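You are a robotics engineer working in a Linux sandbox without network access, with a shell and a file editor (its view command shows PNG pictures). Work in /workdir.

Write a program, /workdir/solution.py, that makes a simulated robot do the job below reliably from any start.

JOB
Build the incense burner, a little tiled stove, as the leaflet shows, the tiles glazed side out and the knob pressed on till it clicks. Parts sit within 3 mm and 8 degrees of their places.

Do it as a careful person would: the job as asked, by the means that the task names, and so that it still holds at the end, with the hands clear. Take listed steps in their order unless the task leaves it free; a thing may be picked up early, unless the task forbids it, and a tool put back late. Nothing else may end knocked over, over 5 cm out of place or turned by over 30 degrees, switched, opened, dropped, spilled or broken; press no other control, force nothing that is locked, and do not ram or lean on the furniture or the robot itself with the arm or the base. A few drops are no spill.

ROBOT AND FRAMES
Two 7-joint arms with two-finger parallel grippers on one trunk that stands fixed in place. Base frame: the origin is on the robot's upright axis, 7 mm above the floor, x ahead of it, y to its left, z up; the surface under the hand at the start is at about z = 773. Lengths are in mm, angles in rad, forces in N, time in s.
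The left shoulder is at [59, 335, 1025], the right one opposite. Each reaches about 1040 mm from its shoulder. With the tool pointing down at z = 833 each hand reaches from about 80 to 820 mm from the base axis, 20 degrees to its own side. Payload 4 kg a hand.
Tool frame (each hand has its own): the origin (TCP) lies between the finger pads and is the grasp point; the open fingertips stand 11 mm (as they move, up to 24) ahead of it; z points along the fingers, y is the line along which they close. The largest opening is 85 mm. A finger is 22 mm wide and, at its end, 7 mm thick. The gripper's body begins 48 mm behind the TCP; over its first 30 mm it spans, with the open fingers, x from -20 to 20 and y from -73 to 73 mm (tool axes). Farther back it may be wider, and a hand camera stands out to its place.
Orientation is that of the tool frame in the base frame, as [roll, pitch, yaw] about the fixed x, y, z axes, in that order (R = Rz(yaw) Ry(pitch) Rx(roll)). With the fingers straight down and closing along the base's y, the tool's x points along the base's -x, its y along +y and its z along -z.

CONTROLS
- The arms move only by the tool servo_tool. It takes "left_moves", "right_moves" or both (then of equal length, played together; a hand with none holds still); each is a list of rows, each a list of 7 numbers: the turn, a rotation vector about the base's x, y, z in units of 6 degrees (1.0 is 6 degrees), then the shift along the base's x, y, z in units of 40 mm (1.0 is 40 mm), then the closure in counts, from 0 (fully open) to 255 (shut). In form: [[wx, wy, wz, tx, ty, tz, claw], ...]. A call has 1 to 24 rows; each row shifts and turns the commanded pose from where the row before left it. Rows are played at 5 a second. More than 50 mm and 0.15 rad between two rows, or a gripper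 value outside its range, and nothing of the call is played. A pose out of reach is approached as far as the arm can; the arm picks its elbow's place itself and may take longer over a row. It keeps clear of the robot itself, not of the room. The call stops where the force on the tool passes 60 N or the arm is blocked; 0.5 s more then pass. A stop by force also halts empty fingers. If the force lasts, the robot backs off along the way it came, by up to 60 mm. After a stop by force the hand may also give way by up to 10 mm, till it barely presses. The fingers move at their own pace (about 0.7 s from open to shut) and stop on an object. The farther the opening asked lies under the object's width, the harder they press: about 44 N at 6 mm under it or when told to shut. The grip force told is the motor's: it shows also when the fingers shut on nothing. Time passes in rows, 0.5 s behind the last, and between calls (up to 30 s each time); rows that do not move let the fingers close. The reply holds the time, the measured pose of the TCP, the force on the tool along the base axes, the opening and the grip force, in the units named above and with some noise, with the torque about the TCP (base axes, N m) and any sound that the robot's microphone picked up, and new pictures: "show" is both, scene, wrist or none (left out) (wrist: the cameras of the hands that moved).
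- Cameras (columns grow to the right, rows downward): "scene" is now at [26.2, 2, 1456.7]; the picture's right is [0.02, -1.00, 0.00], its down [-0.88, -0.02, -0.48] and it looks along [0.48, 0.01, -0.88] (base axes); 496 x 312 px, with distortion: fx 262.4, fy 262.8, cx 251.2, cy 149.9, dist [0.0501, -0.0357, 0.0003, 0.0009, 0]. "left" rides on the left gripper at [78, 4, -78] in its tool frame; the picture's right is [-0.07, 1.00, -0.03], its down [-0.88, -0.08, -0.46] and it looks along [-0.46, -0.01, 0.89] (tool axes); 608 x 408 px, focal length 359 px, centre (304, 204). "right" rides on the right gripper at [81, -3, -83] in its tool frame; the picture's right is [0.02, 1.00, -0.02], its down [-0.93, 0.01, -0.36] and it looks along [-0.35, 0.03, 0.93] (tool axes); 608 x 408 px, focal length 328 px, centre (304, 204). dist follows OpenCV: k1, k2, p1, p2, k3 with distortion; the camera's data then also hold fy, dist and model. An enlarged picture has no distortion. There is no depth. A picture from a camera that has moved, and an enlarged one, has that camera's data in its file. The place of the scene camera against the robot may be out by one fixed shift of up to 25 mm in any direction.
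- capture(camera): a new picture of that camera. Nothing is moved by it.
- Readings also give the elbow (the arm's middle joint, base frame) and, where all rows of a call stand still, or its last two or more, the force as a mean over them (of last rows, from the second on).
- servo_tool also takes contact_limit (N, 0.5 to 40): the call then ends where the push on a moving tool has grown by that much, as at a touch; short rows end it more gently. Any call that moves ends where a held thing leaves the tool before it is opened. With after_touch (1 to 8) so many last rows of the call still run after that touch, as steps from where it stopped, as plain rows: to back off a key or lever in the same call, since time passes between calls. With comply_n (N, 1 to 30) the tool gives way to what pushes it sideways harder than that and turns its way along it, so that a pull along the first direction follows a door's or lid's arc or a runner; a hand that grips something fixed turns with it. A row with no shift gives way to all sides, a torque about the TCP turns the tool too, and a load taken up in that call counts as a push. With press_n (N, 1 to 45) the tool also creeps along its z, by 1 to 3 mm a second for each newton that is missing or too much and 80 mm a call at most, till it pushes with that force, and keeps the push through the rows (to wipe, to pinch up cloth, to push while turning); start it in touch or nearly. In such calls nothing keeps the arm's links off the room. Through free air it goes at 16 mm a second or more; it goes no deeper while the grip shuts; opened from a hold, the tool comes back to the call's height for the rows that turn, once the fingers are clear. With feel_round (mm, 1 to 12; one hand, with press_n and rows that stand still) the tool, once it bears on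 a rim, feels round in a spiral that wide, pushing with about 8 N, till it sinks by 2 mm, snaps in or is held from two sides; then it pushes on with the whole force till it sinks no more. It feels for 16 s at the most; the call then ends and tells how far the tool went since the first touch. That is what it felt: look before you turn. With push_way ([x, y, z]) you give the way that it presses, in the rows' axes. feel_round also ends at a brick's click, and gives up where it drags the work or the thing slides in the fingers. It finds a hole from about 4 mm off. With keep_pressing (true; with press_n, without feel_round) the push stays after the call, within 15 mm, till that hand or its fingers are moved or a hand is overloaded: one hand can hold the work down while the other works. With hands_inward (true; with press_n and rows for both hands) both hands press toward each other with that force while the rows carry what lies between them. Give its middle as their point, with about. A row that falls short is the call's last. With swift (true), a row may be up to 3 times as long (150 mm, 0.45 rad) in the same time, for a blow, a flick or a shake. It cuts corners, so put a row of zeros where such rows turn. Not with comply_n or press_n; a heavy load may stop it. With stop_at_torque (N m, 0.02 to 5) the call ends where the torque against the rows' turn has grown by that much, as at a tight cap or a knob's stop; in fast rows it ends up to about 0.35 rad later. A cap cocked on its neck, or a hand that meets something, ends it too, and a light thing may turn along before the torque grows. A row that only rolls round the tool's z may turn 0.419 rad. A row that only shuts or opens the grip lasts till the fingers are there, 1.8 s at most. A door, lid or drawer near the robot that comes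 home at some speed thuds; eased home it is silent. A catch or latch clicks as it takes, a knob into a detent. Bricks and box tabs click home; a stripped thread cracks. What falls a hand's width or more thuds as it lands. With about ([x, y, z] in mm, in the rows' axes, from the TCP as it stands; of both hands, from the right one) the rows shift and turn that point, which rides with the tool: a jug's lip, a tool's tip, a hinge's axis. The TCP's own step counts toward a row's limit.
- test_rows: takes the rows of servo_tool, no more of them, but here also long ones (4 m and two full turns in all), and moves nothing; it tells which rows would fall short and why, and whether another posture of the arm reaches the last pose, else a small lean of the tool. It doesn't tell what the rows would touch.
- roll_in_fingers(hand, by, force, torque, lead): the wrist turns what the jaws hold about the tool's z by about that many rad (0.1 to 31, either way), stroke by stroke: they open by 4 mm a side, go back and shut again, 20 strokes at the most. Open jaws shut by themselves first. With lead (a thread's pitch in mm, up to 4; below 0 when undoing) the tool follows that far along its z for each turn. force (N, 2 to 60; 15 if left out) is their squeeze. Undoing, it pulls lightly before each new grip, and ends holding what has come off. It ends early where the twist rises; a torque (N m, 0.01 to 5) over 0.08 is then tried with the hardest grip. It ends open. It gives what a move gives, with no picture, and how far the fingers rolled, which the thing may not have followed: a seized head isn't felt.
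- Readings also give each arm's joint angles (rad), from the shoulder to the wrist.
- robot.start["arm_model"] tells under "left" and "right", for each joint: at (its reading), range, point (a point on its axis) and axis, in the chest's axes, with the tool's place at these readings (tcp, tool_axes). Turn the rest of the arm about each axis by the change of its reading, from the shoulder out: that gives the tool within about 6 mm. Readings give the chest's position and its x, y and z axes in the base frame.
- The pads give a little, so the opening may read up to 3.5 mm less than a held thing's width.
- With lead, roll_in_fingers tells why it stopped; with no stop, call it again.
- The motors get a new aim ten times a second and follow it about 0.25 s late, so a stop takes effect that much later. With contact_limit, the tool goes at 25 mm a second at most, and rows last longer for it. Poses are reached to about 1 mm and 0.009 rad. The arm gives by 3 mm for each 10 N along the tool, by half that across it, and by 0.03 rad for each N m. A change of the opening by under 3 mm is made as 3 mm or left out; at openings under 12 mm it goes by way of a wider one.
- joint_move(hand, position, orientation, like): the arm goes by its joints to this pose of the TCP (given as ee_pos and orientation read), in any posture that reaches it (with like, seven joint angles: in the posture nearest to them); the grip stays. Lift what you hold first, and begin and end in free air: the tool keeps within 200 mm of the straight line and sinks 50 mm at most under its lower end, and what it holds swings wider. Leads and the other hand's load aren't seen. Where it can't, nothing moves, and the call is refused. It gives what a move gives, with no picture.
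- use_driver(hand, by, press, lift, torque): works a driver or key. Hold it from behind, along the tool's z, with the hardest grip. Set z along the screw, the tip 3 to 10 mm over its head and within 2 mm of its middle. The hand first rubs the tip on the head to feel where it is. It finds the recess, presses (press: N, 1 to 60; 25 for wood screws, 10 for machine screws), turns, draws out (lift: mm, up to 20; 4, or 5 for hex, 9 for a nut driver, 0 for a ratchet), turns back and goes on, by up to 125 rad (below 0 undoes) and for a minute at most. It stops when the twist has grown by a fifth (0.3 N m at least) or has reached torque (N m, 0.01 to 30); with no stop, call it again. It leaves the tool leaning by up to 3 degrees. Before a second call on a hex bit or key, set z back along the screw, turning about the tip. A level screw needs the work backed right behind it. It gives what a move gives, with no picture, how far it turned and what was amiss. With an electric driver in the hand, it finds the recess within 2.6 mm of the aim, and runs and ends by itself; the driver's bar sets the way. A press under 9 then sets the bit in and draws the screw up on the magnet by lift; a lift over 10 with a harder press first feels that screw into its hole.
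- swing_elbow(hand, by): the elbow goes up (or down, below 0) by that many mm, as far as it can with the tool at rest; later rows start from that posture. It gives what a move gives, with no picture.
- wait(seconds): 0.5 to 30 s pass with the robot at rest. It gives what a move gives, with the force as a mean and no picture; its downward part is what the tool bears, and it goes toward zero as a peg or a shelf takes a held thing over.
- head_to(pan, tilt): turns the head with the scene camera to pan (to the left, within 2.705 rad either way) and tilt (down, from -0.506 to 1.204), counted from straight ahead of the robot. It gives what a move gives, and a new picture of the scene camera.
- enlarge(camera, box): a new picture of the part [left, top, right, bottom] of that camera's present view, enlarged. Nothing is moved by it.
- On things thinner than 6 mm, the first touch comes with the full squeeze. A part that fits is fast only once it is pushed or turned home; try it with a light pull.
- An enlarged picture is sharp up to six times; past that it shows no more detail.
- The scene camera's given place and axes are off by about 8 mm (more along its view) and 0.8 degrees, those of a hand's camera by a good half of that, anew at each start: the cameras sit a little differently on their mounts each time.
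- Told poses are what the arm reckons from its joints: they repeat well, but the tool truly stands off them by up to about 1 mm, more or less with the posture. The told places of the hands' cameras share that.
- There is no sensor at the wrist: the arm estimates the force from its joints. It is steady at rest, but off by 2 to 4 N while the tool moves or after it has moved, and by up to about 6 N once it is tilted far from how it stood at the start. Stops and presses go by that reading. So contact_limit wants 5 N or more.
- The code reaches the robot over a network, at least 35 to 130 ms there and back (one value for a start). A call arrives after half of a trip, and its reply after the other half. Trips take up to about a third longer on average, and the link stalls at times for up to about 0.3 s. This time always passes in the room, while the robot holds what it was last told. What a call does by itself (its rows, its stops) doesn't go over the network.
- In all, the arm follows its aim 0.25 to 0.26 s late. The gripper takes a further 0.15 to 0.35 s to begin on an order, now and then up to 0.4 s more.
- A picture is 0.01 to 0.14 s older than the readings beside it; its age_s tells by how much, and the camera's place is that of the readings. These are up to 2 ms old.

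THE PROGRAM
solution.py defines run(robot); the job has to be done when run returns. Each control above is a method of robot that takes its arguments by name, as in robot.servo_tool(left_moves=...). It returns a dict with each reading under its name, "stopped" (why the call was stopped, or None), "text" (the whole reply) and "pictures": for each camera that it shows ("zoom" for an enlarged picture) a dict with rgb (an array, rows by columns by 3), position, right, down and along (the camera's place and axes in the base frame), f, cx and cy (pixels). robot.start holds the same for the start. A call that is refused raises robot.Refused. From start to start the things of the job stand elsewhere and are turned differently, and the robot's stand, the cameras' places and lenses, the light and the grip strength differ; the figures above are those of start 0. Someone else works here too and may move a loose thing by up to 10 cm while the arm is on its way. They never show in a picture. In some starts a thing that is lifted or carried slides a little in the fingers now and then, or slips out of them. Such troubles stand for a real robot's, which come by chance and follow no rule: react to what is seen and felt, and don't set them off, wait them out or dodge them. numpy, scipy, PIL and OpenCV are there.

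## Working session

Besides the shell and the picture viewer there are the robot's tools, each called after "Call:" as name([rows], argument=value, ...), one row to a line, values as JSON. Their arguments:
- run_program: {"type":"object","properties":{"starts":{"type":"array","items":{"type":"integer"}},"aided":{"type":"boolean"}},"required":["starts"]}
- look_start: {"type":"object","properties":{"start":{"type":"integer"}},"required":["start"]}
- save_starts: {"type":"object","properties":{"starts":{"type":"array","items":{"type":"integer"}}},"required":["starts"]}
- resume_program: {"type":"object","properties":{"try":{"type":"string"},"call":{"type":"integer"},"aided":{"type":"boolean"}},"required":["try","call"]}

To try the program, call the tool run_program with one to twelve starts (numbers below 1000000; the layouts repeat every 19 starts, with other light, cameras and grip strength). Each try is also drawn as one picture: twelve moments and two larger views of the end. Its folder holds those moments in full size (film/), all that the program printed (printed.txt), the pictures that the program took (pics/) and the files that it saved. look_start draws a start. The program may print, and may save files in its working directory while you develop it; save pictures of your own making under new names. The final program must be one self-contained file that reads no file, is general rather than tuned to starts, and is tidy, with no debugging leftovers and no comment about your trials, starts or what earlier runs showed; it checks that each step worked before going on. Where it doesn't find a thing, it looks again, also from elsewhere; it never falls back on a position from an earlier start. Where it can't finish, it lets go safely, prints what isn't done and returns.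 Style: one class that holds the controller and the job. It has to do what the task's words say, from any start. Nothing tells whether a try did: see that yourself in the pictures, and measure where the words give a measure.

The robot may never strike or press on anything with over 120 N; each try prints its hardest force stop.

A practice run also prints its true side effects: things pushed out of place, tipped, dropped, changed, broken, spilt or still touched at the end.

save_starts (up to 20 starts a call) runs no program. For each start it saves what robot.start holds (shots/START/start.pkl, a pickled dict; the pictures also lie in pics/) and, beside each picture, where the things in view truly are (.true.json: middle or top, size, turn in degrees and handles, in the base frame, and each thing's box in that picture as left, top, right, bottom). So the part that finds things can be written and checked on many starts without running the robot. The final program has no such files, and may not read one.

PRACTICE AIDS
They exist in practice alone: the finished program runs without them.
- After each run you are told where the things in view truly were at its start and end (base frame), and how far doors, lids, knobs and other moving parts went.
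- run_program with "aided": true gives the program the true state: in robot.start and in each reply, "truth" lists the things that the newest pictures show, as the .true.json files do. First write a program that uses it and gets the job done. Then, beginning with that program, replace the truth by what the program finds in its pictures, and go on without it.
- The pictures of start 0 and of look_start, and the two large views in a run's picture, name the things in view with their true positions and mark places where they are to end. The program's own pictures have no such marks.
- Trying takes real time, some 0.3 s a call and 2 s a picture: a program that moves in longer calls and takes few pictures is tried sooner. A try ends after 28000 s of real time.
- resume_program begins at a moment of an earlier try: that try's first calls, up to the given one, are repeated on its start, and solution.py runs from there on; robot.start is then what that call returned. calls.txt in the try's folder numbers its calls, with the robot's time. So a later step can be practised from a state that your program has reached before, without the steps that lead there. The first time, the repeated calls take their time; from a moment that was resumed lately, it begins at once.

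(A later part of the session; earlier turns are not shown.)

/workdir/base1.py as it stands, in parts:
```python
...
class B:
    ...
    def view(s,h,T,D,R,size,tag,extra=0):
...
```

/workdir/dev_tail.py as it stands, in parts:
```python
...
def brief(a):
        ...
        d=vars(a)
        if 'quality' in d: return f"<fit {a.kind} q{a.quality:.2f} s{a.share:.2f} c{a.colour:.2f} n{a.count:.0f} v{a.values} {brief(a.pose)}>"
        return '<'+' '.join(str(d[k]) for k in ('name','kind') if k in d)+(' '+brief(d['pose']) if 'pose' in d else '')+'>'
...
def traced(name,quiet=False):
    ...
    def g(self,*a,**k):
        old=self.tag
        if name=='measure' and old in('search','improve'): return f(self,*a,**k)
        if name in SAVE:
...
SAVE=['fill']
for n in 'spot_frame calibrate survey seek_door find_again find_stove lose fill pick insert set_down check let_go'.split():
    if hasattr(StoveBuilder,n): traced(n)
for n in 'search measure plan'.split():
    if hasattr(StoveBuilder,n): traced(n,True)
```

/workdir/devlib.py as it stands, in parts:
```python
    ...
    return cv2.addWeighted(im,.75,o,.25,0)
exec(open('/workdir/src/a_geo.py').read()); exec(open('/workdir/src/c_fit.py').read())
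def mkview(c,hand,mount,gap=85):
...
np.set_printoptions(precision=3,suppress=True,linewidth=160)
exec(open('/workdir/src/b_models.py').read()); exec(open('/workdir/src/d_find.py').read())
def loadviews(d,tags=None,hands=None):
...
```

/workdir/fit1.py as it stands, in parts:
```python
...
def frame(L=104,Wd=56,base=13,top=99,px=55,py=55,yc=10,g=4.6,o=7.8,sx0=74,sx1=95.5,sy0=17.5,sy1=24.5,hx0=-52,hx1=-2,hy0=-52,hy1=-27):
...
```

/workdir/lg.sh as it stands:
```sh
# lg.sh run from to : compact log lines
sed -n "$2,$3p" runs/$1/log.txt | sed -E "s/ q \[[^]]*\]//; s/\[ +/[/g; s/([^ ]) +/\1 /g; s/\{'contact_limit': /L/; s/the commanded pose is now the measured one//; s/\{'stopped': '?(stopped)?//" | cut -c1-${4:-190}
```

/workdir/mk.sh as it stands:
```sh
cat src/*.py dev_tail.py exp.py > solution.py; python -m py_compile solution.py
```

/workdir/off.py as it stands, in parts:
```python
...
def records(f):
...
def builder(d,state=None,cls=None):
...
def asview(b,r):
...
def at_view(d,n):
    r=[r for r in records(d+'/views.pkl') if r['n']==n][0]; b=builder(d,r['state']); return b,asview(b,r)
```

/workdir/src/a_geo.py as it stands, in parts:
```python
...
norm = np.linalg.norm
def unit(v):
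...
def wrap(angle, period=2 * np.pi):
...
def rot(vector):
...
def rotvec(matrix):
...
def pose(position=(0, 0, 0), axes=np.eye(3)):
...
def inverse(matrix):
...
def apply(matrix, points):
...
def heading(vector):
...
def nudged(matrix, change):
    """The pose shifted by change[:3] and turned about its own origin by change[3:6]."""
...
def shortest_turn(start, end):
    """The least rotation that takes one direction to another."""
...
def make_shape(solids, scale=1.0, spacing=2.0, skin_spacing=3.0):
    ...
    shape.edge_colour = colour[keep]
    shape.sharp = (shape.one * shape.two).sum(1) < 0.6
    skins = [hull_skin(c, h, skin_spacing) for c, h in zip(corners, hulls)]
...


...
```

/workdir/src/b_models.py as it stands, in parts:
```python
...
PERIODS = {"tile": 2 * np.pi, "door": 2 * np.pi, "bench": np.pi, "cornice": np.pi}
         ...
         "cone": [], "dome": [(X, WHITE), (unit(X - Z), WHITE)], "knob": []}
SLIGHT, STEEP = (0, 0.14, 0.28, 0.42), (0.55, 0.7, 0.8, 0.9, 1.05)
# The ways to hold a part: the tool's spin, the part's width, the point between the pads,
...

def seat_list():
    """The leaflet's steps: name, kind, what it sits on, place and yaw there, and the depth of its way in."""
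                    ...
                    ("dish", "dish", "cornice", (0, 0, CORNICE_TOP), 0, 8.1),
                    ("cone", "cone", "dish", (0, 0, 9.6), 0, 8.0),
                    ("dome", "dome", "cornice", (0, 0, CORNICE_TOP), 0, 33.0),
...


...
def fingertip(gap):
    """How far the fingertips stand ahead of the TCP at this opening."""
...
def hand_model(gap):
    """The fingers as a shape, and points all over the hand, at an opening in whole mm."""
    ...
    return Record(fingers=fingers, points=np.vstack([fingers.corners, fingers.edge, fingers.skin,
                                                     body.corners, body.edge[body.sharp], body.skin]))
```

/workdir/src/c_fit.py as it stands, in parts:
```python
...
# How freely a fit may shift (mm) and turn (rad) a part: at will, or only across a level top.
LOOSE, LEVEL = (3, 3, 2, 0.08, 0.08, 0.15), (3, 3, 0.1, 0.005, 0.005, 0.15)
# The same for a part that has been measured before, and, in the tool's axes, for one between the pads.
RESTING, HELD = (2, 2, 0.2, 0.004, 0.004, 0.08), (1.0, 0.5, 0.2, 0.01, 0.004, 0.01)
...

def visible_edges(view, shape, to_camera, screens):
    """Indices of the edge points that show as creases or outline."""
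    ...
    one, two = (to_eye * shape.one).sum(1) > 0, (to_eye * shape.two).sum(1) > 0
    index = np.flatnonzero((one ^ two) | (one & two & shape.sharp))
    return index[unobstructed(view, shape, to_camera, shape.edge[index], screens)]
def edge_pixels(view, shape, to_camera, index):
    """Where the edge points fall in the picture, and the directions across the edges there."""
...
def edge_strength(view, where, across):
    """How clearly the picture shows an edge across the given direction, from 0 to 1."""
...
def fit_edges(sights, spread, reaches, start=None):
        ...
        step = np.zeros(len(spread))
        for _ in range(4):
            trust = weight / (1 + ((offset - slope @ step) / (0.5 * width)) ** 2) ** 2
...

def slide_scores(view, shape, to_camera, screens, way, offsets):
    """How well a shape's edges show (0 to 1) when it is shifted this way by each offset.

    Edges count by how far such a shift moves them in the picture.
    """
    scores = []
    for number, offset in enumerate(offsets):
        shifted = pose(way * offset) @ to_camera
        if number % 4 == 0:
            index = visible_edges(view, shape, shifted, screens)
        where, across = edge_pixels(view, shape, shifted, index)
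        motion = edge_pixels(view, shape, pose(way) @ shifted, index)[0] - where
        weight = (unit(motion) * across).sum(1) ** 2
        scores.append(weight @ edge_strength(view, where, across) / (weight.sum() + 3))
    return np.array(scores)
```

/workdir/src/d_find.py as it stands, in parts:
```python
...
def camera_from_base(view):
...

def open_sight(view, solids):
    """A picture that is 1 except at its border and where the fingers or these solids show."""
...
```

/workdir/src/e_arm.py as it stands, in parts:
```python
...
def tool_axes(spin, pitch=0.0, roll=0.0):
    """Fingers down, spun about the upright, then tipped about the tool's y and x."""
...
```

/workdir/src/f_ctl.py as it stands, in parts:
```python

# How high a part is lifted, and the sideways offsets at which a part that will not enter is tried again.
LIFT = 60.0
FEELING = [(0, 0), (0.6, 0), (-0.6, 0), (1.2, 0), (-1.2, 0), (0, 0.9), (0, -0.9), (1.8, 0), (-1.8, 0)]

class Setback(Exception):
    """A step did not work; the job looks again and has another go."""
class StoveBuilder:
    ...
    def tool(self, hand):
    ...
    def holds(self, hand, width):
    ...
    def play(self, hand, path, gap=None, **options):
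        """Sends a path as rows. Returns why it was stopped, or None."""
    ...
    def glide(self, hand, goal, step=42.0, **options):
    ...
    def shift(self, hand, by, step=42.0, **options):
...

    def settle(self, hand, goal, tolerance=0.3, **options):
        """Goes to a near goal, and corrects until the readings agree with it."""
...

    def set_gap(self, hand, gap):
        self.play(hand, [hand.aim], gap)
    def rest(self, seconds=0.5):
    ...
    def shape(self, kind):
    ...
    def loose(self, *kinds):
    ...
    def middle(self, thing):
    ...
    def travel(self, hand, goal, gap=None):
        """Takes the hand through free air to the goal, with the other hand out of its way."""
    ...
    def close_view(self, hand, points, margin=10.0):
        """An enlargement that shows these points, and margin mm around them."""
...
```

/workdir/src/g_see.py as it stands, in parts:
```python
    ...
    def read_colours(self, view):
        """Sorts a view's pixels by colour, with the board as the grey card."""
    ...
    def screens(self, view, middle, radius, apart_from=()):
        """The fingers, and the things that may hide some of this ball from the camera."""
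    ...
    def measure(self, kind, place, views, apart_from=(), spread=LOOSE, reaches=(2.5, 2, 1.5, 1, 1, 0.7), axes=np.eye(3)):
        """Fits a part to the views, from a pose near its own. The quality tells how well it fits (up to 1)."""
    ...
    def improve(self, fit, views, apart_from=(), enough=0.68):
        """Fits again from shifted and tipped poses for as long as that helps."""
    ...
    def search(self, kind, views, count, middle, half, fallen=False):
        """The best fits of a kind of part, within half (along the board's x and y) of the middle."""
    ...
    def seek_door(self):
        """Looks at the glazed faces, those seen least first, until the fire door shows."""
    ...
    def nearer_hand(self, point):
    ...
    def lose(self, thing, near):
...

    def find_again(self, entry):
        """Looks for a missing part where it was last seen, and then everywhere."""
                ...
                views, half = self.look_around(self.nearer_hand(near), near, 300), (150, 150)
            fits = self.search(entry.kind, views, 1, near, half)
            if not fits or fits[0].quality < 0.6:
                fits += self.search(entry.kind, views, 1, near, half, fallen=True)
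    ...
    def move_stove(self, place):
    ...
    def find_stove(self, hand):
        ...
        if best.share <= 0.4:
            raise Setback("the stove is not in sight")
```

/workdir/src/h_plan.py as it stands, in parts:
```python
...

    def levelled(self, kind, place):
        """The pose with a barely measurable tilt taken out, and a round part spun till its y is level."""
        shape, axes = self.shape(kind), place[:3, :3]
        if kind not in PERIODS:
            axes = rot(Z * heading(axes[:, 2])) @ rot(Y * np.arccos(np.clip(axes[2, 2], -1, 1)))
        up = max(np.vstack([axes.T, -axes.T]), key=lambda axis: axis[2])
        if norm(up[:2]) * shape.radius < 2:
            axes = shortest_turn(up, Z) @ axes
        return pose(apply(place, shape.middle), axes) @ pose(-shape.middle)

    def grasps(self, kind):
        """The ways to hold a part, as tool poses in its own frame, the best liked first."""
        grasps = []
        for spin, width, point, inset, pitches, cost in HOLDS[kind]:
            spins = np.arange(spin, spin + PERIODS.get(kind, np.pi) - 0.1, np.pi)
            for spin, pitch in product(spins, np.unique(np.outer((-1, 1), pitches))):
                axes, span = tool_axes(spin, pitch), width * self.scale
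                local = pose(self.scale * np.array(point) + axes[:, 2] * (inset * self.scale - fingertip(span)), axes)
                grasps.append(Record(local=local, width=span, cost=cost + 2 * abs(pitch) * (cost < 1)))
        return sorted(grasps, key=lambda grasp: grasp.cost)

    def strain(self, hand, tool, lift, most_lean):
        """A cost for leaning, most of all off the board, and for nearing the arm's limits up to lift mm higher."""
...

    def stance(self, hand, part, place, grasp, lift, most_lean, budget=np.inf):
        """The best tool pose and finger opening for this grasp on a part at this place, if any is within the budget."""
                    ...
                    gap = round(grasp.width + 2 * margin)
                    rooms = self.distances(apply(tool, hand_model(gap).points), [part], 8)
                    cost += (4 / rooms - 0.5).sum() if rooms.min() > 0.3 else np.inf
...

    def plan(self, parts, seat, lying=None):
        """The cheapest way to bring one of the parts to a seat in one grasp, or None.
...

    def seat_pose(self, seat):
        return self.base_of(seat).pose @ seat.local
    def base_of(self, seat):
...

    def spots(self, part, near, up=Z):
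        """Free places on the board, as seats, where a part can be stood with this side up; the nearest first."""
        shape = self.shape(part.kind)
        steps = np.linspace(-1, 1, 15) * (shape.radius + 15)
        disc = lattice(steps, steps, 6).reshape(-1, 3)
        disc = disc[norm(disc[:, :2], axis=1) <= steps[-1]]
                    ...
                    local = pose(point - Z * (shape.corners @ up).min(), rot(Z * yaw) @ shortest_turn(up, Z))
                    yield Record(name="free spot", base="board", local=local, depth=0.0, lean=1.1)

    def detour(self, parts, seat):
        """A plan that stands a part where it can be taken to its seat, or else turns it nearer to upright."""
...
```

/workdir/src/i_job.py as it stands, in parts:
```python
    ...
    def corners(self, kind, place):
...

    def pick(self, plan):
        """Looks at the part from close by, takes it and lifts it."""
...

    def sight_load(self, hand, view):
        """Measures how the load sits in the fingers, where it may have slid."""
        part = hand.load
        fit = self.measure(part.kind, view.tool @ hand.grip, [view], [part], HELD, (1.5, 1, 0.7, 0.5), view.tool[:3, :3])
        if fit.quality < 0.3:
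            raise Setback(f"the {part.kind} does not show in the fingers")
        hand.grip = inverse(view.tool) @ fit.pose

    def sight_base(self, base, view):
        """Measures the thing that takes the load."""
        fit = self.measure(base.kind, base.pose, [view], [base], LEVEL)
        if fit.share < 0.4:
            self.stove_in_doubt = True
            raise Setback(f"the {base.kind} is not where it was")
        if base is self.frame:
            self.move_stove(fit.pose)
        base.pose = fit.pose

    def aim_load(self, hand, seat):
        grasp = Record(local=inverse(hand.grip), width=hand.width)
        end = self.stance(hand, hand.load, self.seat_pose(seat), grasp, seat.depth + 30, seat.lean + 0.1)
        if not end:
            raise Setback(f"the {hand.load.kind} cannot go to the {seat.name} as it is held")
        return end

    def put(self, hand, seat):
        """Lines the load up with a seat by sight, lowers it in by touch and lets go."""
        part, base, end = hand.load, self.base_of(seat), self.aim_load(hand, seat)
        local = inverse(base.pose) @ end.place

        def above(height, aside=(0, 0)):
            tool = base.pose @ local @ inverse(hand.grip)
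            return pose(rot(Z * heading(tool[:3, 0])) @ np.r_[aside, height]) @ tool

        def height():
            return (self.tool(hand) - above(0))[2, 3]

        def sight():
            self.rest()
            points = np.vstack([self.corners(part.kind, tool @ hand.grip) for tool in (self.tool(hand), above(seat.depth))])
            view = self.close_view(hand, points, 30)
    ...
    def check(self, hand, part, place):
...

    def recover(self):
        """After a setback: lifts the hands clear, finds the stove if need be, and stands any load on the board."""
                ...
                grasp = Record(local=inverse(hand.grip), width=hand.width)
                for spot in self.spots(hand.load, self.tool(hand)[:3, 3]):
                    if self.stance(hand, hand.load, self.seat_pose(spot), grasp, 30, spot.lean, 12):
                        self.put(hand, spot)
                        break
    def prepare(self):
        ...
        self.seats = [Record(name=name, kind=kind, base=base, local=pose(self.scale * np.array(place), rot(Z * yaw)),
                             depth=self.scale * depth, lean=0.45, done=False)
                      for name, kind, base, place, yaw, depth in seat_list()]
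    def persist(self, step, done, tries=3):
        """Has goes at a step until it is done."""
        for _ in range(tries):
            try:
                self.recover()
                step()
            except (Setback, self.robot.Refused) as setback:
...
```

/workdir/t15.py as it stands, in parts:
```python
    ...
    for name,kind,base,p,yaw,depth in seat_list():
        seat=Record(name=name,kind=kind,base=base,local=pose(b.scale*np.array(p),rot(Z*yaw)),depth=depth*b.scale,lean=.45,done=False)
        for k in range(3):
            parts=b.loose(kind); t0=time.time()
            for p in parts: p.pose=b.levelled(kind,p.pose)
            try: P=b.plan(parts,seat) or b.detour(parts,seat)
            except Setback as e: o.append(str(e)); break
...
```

```bash
cd /workdir && cat > t17.py <<'E'
from off import *
offs=np.arange(-4,16,.4); D=[]
for d in ('012_start0','012_start4'):
  for r in records('runs/'+d+'/views.pkl'):
    if r['tag'] not in('fill','','check') or r['n']>45 and d[-1]=='4': continue
    b=builder('runs/'+d,r['state']); v=asview(b,r); t=v.hand.load
    if D and D[-1][0].scale==b.scale: b.shapes=D[-1][0].shapes
    if t: P=v.tool@v.hand.grip; last=[i for i,x in enumerate(b.things) if x is t][0]
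    elif r['tag']=='check': t=b.things[last]; P=t.pose
    else: continue
    b.read_colours(v); D.append((b,v,t,P,r['tag'],r['n'],4.2*(d[-1]=='4' and r['n']>41)))
def strength(view,where,across,w):
    return edge_strength(view,where,across*w)
def ss(view,shape,to_camera,screens,way,w,col):
    scores=[]
    for number, offset in enumerate(offs):
        shifted = pose(way * offset) @ to_camera
        if number % 4 == 0: index = visible_edges(view, shape, shifted, screens)
        where, across = edge_pixels(view, shape, shifted, index)
        motion = edge_pixels(view, shape, pose(way) @ shifted, index)[0] - where
        weight = (unit(motion) * across).sum(1) ** 2
        s=strength(view,where,across,w)
        if col:
            c=np.max([view.colours[(p:=(where+k*across).round().astype(int))[:,1].clip(0,407),p[:,0].clip(0,607),shape.edge_colour[index]] for k in(-4,4)],0)/255
            s=s*(1-col+col*c)
        scores.append(weight @ s / (weight.sum() + 3))
    return np.array(scores)
for th,w,col in [(.6,1,.8),(.75,1,0),(.75,2,0),(.75,2,.8),(.75,3,.8)][int(sys.argv[1])::2]:
    o=[];E=[]
    for b,v,t,P,tag,n,tr in D:
        sh=b.shape(t.kind); sh.sharp=(sh.one*sh.two).sum(1)<th; C=camera_from_base(v)
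        sc=ss(v,sh,C@P,b.screens(v,apply(P,sh.middle),sh.radius+15,[t]),C[:3,2]*(1 if tag=='check' else -1),w,col)
        near=abs(offs-tr)<1.9; o.append((sc[near].max()/sc[abs(offs-tr)>2.9].max(),n,tag[:1],t.kind[:3])); E.append(offs[near][sc[near].argmax()]-tr)
    print(th,w,col,'err %.2f %.2f'%(np.mean(E),np.std(E)),' '.join('%.2f(%d%s %s)'%x for x in sorted(o)[:9]),flush=True)
E
python t17.py 0 > tmp/o1 & python t17.py 1; wait; cat tmp/o1
```

```text
0.75 1 0 err 0.12 0.73 0.80(42f til) 0.82(44c til) 1.17(72c til) 1.19(43f til) 1.32(35f doo) 1.34(64c til) 1.38(67f til) 1.38(23f ben) 1.44(22f ben)
0.75 2 0.8 err 0.18 0.67 0.85(44c til) 1.33(52c til) 1.35(40c til) 1.37(36c til) 1.38(56c til) 1.53(72c til) 1.53(64c til) 1.64(28c ben) 1.67(36c doo)
0.6 1 0.8 err 0.14 0.66 0.85(44c til) 1.33(64c til) 1.39(35f doo) 1.45(42f til) 1.45(28c ben) 1.55(34f doo) 1.58(76c til) 1.59(43f til) 1.71(43f til)
0.75 2 0 err 0.22 0.66 0.77(42f til) 0.85(44c til) 1.21(52c til) 1.23(72c til) 1.25(43f til) 1.27(35f doo) 1.32(67f til) 1.32(22f ben) 1.33(23f ben)
0.75 3 0.8 err 0.14 0.76 0.98(44c til) 1.08(40c til) 1.13(36c til) 1.22(56c til) 1.28(42f til) 1.32(59f til) 1.37(84c cor) 1.38(35f doo) 1.42(82f cor)
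```

```bash
cd /workdir && python - <<'E'
from sub import sub
sub('src/a_geo.py',"shape.sharp = (shape.one * shape.two).sum(1) < 0.6","shape.flatness = (shape.one * shape.two).sum(1)")
sub('src/b_models.py',"body.edge[body.sharp]","body.edge[body.flatness < 0.6]")
sub('src/c_fit.py',"def visible_edges(view, shape, to_camera, screens):","def visible_edges(view, shape, to_camera, screens, flatness=0.6):")
sub('src/c_fit.py',"(one & two & shape.sharp)","(one & two & (shape.flatness < flatness))")
s=open('src/c_fit.py').read(); s=s[:s.index('def slide_scores')].rstrip()+'\n\n'; open('src/c_fit.py','w').write(s)
s=open('src/d_find.py').read(); open('src/d_find.py','w').write('\n'+s.lstrip())
sub('src/d_find.py','def open_sight(','''def slide_scores(view, shape, to_camera, screens, way, offsets):
    """How well a shape's edges and their colours show (0 to 1) when it is shifted this way by each offset.

    Edges count by how far such a shift moves them in the picture.
    """
    scores = []
    for number, offset in enumerate(offsets):
        shifted = pose(way * offset) @ to_camera
        if number % 4 == 0:
            index = visible_edges(view, shape, shifted, screens, 0.75)
        where, across = edge_pixels(view, shape, shifted, index)
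        weight = (unit(edge_pixels(view, shape, pose(way) @ shifted, index)[0] - where) * across).sum(1) ** 2
        sides = np.array([where + 4 * across, where - 4 * across]).clip(0, np.array(view.rgb.shape[1::-1]) - 1).astype(int)
        colour = view.colours[sides[..., 1], sides[..., 0], shape.edge_colour[index]].max(0) / 255
        scores.append(weight @ (edge_strength(view, where, 2 * across) * (0.2 + 0.8 * colour)) / (weight.sum() + 3))
    return np.array(scores)


def open_sight(''')
s=open('src/b_models.py').read(); a=s.index('SLIGHT, STEEP ='); b=s.index('def seat_list')
s=s[:a]+'''# The ways to hold a part: the turn that takes its y to the fingers' closing line, its width there, the point
# between the pads, how far the fingertips reach past that point, the tool's pitches, and how much less it is liked.
BY_X, BY_Y, BY_Z = Z * np.pi / 2, Z * 0, X * np.pi / 2
SLIGHT, STEEP, SQUARE = (0, 0.14, 0.28, 0.42), (0.55, 0.7, 0.8, 0.9, 1.05), (1.3, 1.57, 1.85)
TILE_HOLDS = [(BY_Y, 8, (x, 0, 34), inset, SLIGHT[:3], 0.1 * abs(x) + cost)
              for x in (-4, 0, 4) for inset, cost in ((10.5, 0), (7.5, 0.8), (5.5, 1.5))]
TILE_HOLDS += [(BY_Y, 8, (x, 0, 33), 8, STEEP + SLIGHT[3:], 4) for x in (-13, 0, 13)]
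TILE_HOLDS += [(BY_X, 44.8, (0, y, 22), 0, STEEP + SLIGHT[:1] + SQUARE[1:2], 4) for y in (-5.5, -4.5, -2, 2, 4.5, 5.5)]
HOLDS = {"tile": TILE_HOLDS, "door": TILE_HOLDS,
         "bench": [(BY_Y, 60.6, (0, 0, 26), 9, SLIGHT, 0), (BY_X, 23.2, (0, 0, 26), 7, SLIGHT, 0.8),
                   (BY_Y, 60.6, (0, 0, 24), 3, STEEP + SQUARE + (2.2, 2.36, 2.5), 3),
                   (BY_X, 23.2, (0, 0, 26), 7, STEEP + SQUARE, 3)],
         "cornice": [(Z * k * np.pi / 8, 44.2, (0, 0, 21), 3.3, SLIGHT[:3], 0) for k in range(8)],
         "dish": [(BY_Y, 35, (0, 0, 14), 4.2, SLIGHT, 0), (BY_Y, 35, (0, 0, 10), 2, STEEP + SQUARE + (2.36,), 3)],
         "dome": [(BY_Y, 55, (0, 0, 17), 8, SLIGHT, 0), (BY_Y, 55, (0, 0, 17), 4, SLIGHT, 1.5),
                  (BY_Y, 55, (0, 0, 18), 7, STEEP + SQUARE, 3)],
         "cone": [(BY_Y, 13.4, (x, 0, 10), 2.6, SLIGHT, 0.3 * abs(x)) for x in (-5, 0, 5)]
         + [(BY_Y, 13.4, (0, 0, 10 + k / 2), k, STEEP, 3 - k / 2) for k in (0, 1, 2)]
         + [(BY_Y, 13.4, (0, 0, 8), 4, SQUARE, 2), (BY_Z, 23.4, (0, 0, 11.7), 4, SLIGHT, 4)],
         "knob": [(BY_Y, 15.7, (0, 0, 9), 5, SLIGHT[:2], 0)]
         + [(BY_Y, 15.7, (0, 0, 9.5 + k / 2), k, STEEP, 3 - k / 2) for k in (1, 2, 3)]
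         + [(BY_Y, 15.7, (0, 0, z), 5, SQUARE, 2 + 0.2 * abs(z - 9)) for z in (4, 9, 14)]
         + [(BY_Z, 21.2, (x, 0, 10.6), 5, SLIGHT[::2], 4 + 0.2 * abs(x)) for x in (-5, 0, 5)]}


'''+s[b:]
s=s.replace('("cone", "cone", "dish", (0, 0, 9.6), 0, 8.0)','("cone", "cone", "dish", (0, 0, 11.3), 0, 6.3)')
open('src/b_models.py','w').write(s)
sub('src/f_ctl.py','FEELING = [(0, 0), (0.6, 0), (-0.6, 0), (1.2, 0), (-1.2, 0), (0, 0.9), (0, -0.9), (1.8, 0), (-1.8, 0)]','FEELING = [(0, 0), (0, 0), (0.8, 0), (-0.8, 0), (0, 1), (0, -1), (1.6, 0), (-1.6, 0)]')
s=open('src/f_ctl.py').read(); a=s.index('    def settle'); b=s.index('    def set_gap')
s=s[:a]+'''    def settle(self, hand, goal, tolerance):
        """Goes gently to a near goal, and corrects if the readings are off by more than the tolerance."""
        for share in (0.7, 0.6, 0.5):
            tool = self.tool(hand)
            hand.aim = nudged(hand.aim, share * np.r_[(tool - hand.aim)[:3, 3], rotvec(tool @ inverse(hand.aim))])
            if self.glide(hand, goal, 10, contact_limit=8):
                raise Setback(f"something is in the {hand.name} hand's way")
            if norm((self.tool(hand) - goal)[:3, 3] * (1, 1, 0.6)) < tolerance:
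                break

'''+s[b:]
open('src/f_ctl.py','w').write(s)

s=open('src/h_plan.py').read()
a=s.index('    def levelled'); b=s.index('    def strain')
s=s[:a]+'''    def levelled(self, kind, place):
        """The pose with a barely measurable tilt taken out, and a tipped round part spun till its y is level."""
        shape, axes = self.shape(kind), place[:3, :3]
        up = max(np.vstack([axes.T, -axes.T]), key=lambda axis: axis[2])
        if norm(up[:2]) * shape.radius < 2:
            axes = shortest_turn(up, Z) @ axes
        if kind not in PERIODS and norm(axes[:2, 2]) > 0.01:
            axes = axes @ rot(Z * heading(-axes[2]))
        return pose(apply(place, shape.middle), axes) @ pose(-shape.middle)

    def grasps(self, kind):
        """The ways to hold a part, as tool poses in its own frame, the best liked first."""
        grasps, flips = [], (0, np.pi) if PERIODS.get(kind) == 2 * np.pi else (0,)
        for closing, width, point, inset, pitches, cost in HOLDS[kind]:
            for flip, pitch in product(flips, np.unique(np.outer((-1, 1), pitches))):
                axes, span = rot(closing) @ tool_axes(flip, pitch), width * self.scale
                local = pose(self.scale * np.array(point) + axes[:, 2] * (inset * self.scale - fingertip(span)), axes)
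                grasps.append(Record(local=local, width=span, cost=cost + 3 * min(abs(pitch), 0.42)))
        return sorted(grasps, key=lambda grasp: grasp.cost)

'''+s[b:]
a=s.index('    def plan('); b=s.index('    def seat_pose')
s=s[:a]+'''    def plan(self, parts, seats, lying=None, budget=40.0):
        """The cheapest way to bring one of the parts to one of the seats in one grasp, or None.

        With lying, the part is taken to lie there instead of where it is. With a choice of parts
        the hand farther from the seat goes first, to leave the other one's for where it cannot reach.
        """
        best = None
        for grasp, hand in product(self.grasps(parts[0].kind), self.hands):
            cost = grasp.cost + 0.3 * (len(parts) > 1 and hand is self.nearer_hand(self.seat_pose(seats[0])[:3, 3]))
            ends = [(seat.cost + end.cost, seat) for seat in seats if cost + seat.cost < budget
                    if (end := self.stance(hand, parts[0], self.seat_pose(seat), grasp, seat.depth + 30, seat.lean,
                                           budget - cost - seat.cost))]
            end_cost, seat = min(ends, key=lambda end: end[0], default=(np.inf, None))
            for part in parts if seat else ():
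                place = self.levelled(part.kind, part.pose if lying is None else lying)
                if start := self.stance(hand, part, place, grasp, LIFT, MOST_LEAN, budget - cost - end_cost):
                    budget = cost + end_cost + start.cost
                    best = Record(hand=hand, part=part, grasp=grasp, start=start, seat=seat, cost=budget)
        return best

'''+s[b:]
s=s.replace('local=local, depth=0.0, lean=1.1)','local=local, depth=0.0, lean=MOST_LEAN, cost=0.0)')
a=s.index('    def detour')
s=s[:a]+'''    def stopovers(self, part, seat):
        """Free spots from which the part, stood upright, can be taken to its seat."""
        for number, spot in enumerate(islice(self.spots(part, (self.middle(part) + self.frame.pose[:3, 3]) / 2), 100)):
            if onward := self.plan([part], [seat], self.seat_pose(spot), 12):
                spot.cost = onward.cost + 0.05 * number
                yield spot

    def detour(self, parts, seat):
        """A plan that stands a part where it can be taken to its seat, or else brings it into the open as it lies."""
        for part in sorted(parts, key=lambda part: -part.pose[2, 2]):
            stopovers = self.stopovers(part, seat)
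            for count in (4, 8, 8):
                if (spots := list(islice(stopovers, count))) and (plan := self.plan([part], spots, budget=20)):
                    return plan
            up = max((X, -X, Y, -Y, Z), key=lambda side: side @ self.levelled(part.kind, part.pose)[2, :3])
            spots = list(islice(self.spots(part, self.frame.pose[:3, 3], up, 40), 16))
            if spots and (plan := self.plan([part], spots)):
                return plan
        raise Setback(f"no hand can take the {parts[0].kind} as it lies")
'''
s=s.replace('def spots(self, part, near, up=Z):','def spots(self, part, near, up=Z, room=15):').replace('(shape.radius + 15)\n','(shape.radius + room)\n').replace('np.linspace(-1, 1, 15)','np.linspace(-1, 1, 19)')
open('src/h_plan.py','w').write(s)
sub('src/f_ctl.py','''# How high a part is lifted, and the sideways offsets at which a part that will not enter is tried again.
LIFT = 60.0
''','''# How high a part is lifted, and how far the tool may lean.
LIFT, MOST_LEAN = 60.0, 1.1
# The sideways offsets at which a part is offered to its seat, one after the other.
''')

s=open('src/i_job.py').read()
a=s.index('    def sight_load'); b=s.index('    def recover')
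s=s[:a]+'''    def sight_load(self, hand, view):
        """Measures how the load sits in the fingers, where it may have slid. Returns by how much that changed."""
        part, camera, place = hand.load, camera_from_base(view), view.tool @ hand.grip
        shape, slides = self.shape(part.kind), np.arange(-8, 16, 0.4)
        self.read_colours(view)
        screens = self.screens(view, apply(place, shape.middle), shape.radius + 15, [part])
        scores = slide_scores(view, shape, camera @ place, screens, -camera[:3, 2], slides)
        slide = slides[np.argmax(scores * np.where(abs(slides) < 1.9, 1.3, 1))]
        start = pose(-Z * slide * (abs(slide) > 1.3)) @ place
        fit = self.measure(part.kind, start, [view], [part], HELD, (1.5, 1, 0.7, 0.5), view.tool[:3, :3])
        if fit.quality < 0.35:
            fit = self.improve(fit, [view], [part], 0.55)
        hand.grip = inverse(view.tool) @ (fit.pose if fit.quality > 0.35 else place)
        return norm((fit.pose - place)[:3, 3])

    def sight_base(self, base, view):
        """Measures the thing that takes the load. Returns by how much its place changed."""
        fit = self.measure(base.kind, self.levelled(base.kind, base.pose), [view], [base], LEVEL)
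        if fit.share < 0.5:
            self.stove_in_doubt = True
            raise Setback(f"the {base.kind} is not where it was")
        if base is self.frame:
            self.move_stove(fit.pose)
        base.pose = fit.pose
        return norm(fit.values[:3])

    def aim_load(self, hand, seat, budget=np.inf):
        grasp = Record(local=inverse(hand.grip), width=hand.width)
        return self.stance(hand, hand.load, self.seat_pose(seat), grasp, seat.depth + 20, seat.lean + 0.1, budget, slack=1.5)

    def put(self, hand, seat):
        """Lines the load up with a seat by sight, lowers it in by touch and lets go."""
        part, base, end = hand.load, self.base_of(seat), self.aim_load(hand, seat)
        if not end:
            raise Setback(f"the {part.kind} cannot reach its place as it is held")
        local, on_board = inverse(base.pose) @ end.place, base is self.board

        def above(height, aside=(0, 0)):
            tool = base.pose @ local @ inverse(hand.grip)
            return pose(rot(Z * heading(tool[:3, 0])) @ np.r_[aside, height]) @ tool

        def height():
            return (self.tool(hand) - above(0))[2, 3]

        def sight():
            self.rest()
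            tools = self.tool(hand), above(seat.depth - 5)
            view = self.close_view(hand, np.vstack([self.corners(part.kind, tool @ hand.grip) for tool in tools]), 25)
            return (0 if on_board else self.sight_base(base, view)) + self.sight_load(hand, view)

        self.travel(hand, above(seat.depth + 22))
        for aside in FEELING:
            if sight() > 2.5:
                self.settle(hand, above(seat.depth + 10), 2)
                sight()
            self.settle(hand, above(seat.depth + 3, aside), 2 if on_board else 0.5)
            self.shift(hand, -(height() + (12 if on_board else 4)) * Z, 2, contact_limit=7)
            if height() < (12 if on_board else seat.depth - 1.5 if part.kind == "knob" else 2.2):
                break
            self.shift(hand, (seat.depth + 12 - height()) * Z, 10)
        else:
            raise Setback(f"the {part.kind} does not go into its place")
        if part.kind == "knob" and not on_board:
            self.press_home(hand)
        self.let_go(hand, end.gap, max(LIFT, seat.depth), base.pose @ local)
        self.check(hand, part)

    def press_home(self, hand):
        for force in (15, 28, 42):
            self.play(hand, [hand.aim] * 10, press_n=force, push_way=[0, 0, -1])
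            if "click" in self.readings["text"]:
                return

    # ------------------------------------------------------------ the job

    def note_seated(self, seat):
        """Marks the seat as done if a part has been seen to sit in it."""
        for part in self.loose(seat.kind):
            error = inverse(self.seat_pose(seat)) @ part.pose
            yaw = wrap(heading(error[:3, 0]), PERIODS[part.kind]) if part.kind in PERIODS else 0
            if norm(error[:3, 3]) < 2.8 and np.hypot(norm(error[:2, 2]), yaw) < 0.13:
                part.built = seat.done = True
        return seat.done

    def fill(self, seat):
        """Moves a part to this seat, by way of free spots where it needs a new grasp."""
        if seat.kind == "door":
            self.seek_door()
        for entry in self.missing:
            if entry.near is not None or entry.kind == seat.kind and not self.loose(seat.kind):
                self.find_again(entry, self.seat_pose(seat))
        for _ in range(4):
            if self.note_seated(seat):
                break
            if not (parts := self.loose(seat.kind)):
                raise Setback(f"no {seat.kind} is in sight")
            plan = self.plan(parts, [seat]) or self.detour(parts, seat)
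            self.pick(plan)
            self.put(plan.hand, plan.seat)

'''+s[b:]
a=s.index('    def pick'); b=s.index('    def sight_load')
s=s[:a]+'''    def check(self, hand, part):
        """Measures a part below the hand, and gives it up for lost if it is not there."""
        self.rest()
        view = self.close_view(hand, self.corners(part.kind, part.pose), 15)
        fit = self.measure(part.kind, part.pose, [view], [part], RESTING)
        if fit.quality < 0.42 or norm(fit.values[:3]) > 4:
            self.lose(part, self.middle(part))
            raise Setback(f"the {part.kind} is not where it should be")
        part.pose = fit.pose

    def pick(self, plan):
        """Looks at the part from close by, takes it and lifts it."""
        hand, part, grasp, start = plan.hand, plan.part, plan.grasp, plan.start
        part.pose = start.place
        self.travel(hand, start.tool @ pose(-LIFT * Z), start.gap)
        self.check(hand, part)
        self.settle(hand, part.pose @ grasp.local, 1.0)
        self.set_gap(hand, grasp.width - 4 if part.kind == "cone" else 0)
        if not self.holds(hand, grasp.width):
            self.let_go(hand, start.gap, LIFT)
            self.lose(part, self.middle(part))
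            raise Setback(f"the fingers missed the {part.kind}")
        grip = inverse(self.tool(hand)) @ part.pose
        grip[1, 3] = inverse(grasp.local)[1, 3]
        hand.load, hand.grip, hand.width = part, grip, grasp.width
        self.shift(hand, LIFT * Z, 15)

    def let_go(self, hand, gap, rise, place=None):
        """Takes off any push, opens the fingers and rises; the load stays at this place."""
        if hand.load:
            hand.load.pose, hand.load = place, None
        self.play(hand, [pose(Z * (self.tool(hand) - hand.aim)[2, 3]) @ hand.aim])
        self.set_gap(hand, gap)
        self.shift(hand, rise * Z, 15)

'''+s[b:]
s=s.replace('''                grasp = Record(local=inverse(hand.grip), width=hand.width)
                for spot in self.spots(hand.load, self.tool(hand)[:3, 3]):
                    if self.stance(hand, hand.load, self.seat_pose(spot), grasp, 30, spot.lean, 12):
''','''                for spot in self.spots(hand.load, self.tool(hand)[:3, 3]):
                    if self.aim_load(hand, spot, 12):
''').replace('lean=0.45, done=False','lean=0.45, cost=0.0, done=False')
s=s.replace('''        for _ in range(tries):
            try:
                self.recover()
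''','''        for number in range(tries):
            try:
                if number:
                    self.recover()
''').replace('tries=3','tries=5')
open('src/i_job.py','w').write(s)
sub('src/h_plan.py','most_lean, budget=np.inf):','most_lean, budget=np.inf, slack=0.0):')
sub('src/h_plan.py','hand_model(gap).points), [part], 8)','hand_model(gap).points), [part], 8 - slack) + slack')
sub('src/c_fit.py','(3, 3, 0.1, 0.005, 0.005, 0.15)','(3, 3, 0.03, 0.004, 0.004, 0.15)')
sub('src/g_see.py','def find_again(self, entry):','def find_again(self, entry, seat_place):')
sub('src/g_see.py','''            fits = self.search(entry.kind, views, 1, near, half)
''','''            fits = [fit for fit in [self.measure(entry.kind, seat_place, views)] if fit.quality > 0.5]
            fits += self.search(entry.kind, views, 1, near, half)
''')
sub('src/g_see.py','''            raise Setback("the stove is not in sight")
''','''            raise Setback("the stove is not in sight")
        self.stove_in_doubt = False
''')
sub('t15.py','lean=.45,','lean=.45,cost=0,'); sub('t15.py','b.plan(parts,seat)','b.plan(parts,[seat])'); sub('t15.py','range(3)','range(4)')
sub('dev_tail.py','pick insert set_down check let_go','pick put recover detour sight_load')
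sub('dev_tail.py',"        if 'quality' in d:","        if 'grasp' in d: return f'<plan {a.hand.name} {brief(a.part)} to {a.seat.name} cost {a.cost:.1f} w{a.grasp.width:.1f} gap{a.start.gap} {brief(a.grasp.local)}>'\n        if 'quality' in d:")
sub('dev_tail.py',"'search measure plan'","'search measure improve'")
sub('dev_tail.py',"if name=='measure' and old in('search','improve')","if name in('measure','improve') and old in('search','improve')")
E
python t15.py 0 1 2 3 > tmp/o1 2>&1 & python t15.py 5 6 7 8 > tmp/o2 2>&1; wait; cat tmp/o1 tmp/o2 | sed 's/tile //g'
```

```text
0 benc r 0.8 p0.1; benc l 0.5 p0.1; door l 0.5; r 0.5; r 2.2; l 0.5; l 0.5; l 2.1; r 0.0; r 0.0; r 0.2; l 0.0; l 0.0; l 0.0; corn l 0.0; dish l 0.7; cone l 4.6 (2s); dome r 0.0; knob* r 9.8 p0.9 (7s); knob r 0.4
1 benc r 0.5 p0.1; benc l 0.5 p0.1; door r 0.8; r 0.8; l 2.3; l 1.1; r 1.0; r 2.0; r 0.0; r 0.0; l 0.3; l 0.3; l 0.3; l 0.0; corn l 0.0; dish r 0.7; cone r 2.0 (1s); dome r 0.0; knob* l 14.5 p1.1 (9s); knob l 0.4
2 benc r 0.7 p0.1; benc l 0.5 p0.1; door l 1.0; r 1.0; l 1.9; l 1.0; r 1.0; r 1.9; r 0.0; r 0.0; r 0.3; l 0.0; r 0.0; r 0.4; corn l 0.0; dish l 0.7; cone l 1.9 (1s); dome r 0.0; knob* r 4.3 p1.6 (45s); knob* r 9.1 p1.1 (9s); knob l 0.4
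3 benc r 0.7 p0.1; benc l 0.5 p0.1; door r 0.6; r 0.6; l 2.4; r 0.6; r 0.6; r 2.1; r 0.0; r 0.0; r 0.4; r 0.0; l 0.6; r 1.3 p0.1; corn l 0.0; dish l 0.7; cone l 2.2 (1s); dome r 0.0; knob* l 9.3 p0.7 (7s); knob l 0.4
5 benc r 1.9; benc l 1.7 p0.1; door r 0.5; r 0.5; l 2.3; r 0.5; l 0.8; l 2.6; r 0.0; r 0.0; l 0.0; l 0.3; l 0.3; l 0.0; corn l 0.0; dish l 0.7; cone l 2.1 (1s); dome r 0.0; knob* r 15.1 p1.1 (7s); knob r 0.7
6 benc r 0.5 p0.1; benc l 0.5 p0.1; door l 1.3; l 1.4; l 1.9; r 1.1; r 1.1; r 1.9; l 0.3; r 0.6 p0.1; r 0.3; r 0.0; r 0.0; l 0.0; corn l 0.0; dish l 0.6; cone l 1.9; dome r 0.0; knob* l 8.9 p1.1 (11s); knob r 0.4
7 benc l 0.8 p0.1; benc r 0.6 p0.1; door l 0.5; l 0.8; r 2.3; l 0.8; l 0.8; l 2.6; l 0.3; l 0.3; r 0.0; l 0.3; l 0.3; l 0.0; corn l 0.0; dish r 1.4 p0.1; cone l 3.8 (1s); dome r 0.5 p0.1; knob* r 9.1 p0.9 (9s); knob l 0.5
8 benc r 0.5 p0.1; benc l 1.2 p0.1; door l 0.5; r 0.5; r 2.3; r 0.5; r 0.5; l 2.7; r 0.0; r 0.0; r 0.0; l 0.3; r 0.6 p0.1; l 2.2 p0.3; corn l 0.0; dish l 3.2 p0.3; cone l 2.1 (1s); dome r 0.0; knob* l 7.9 p1.6 (57s); knob* l 4.6 p1.6 (55s); knob* r 10.2 p1.1 (11s); knob l 0.5
```

```bash
cd /workdir && sh mk.sh
```

```text
(no output)
```

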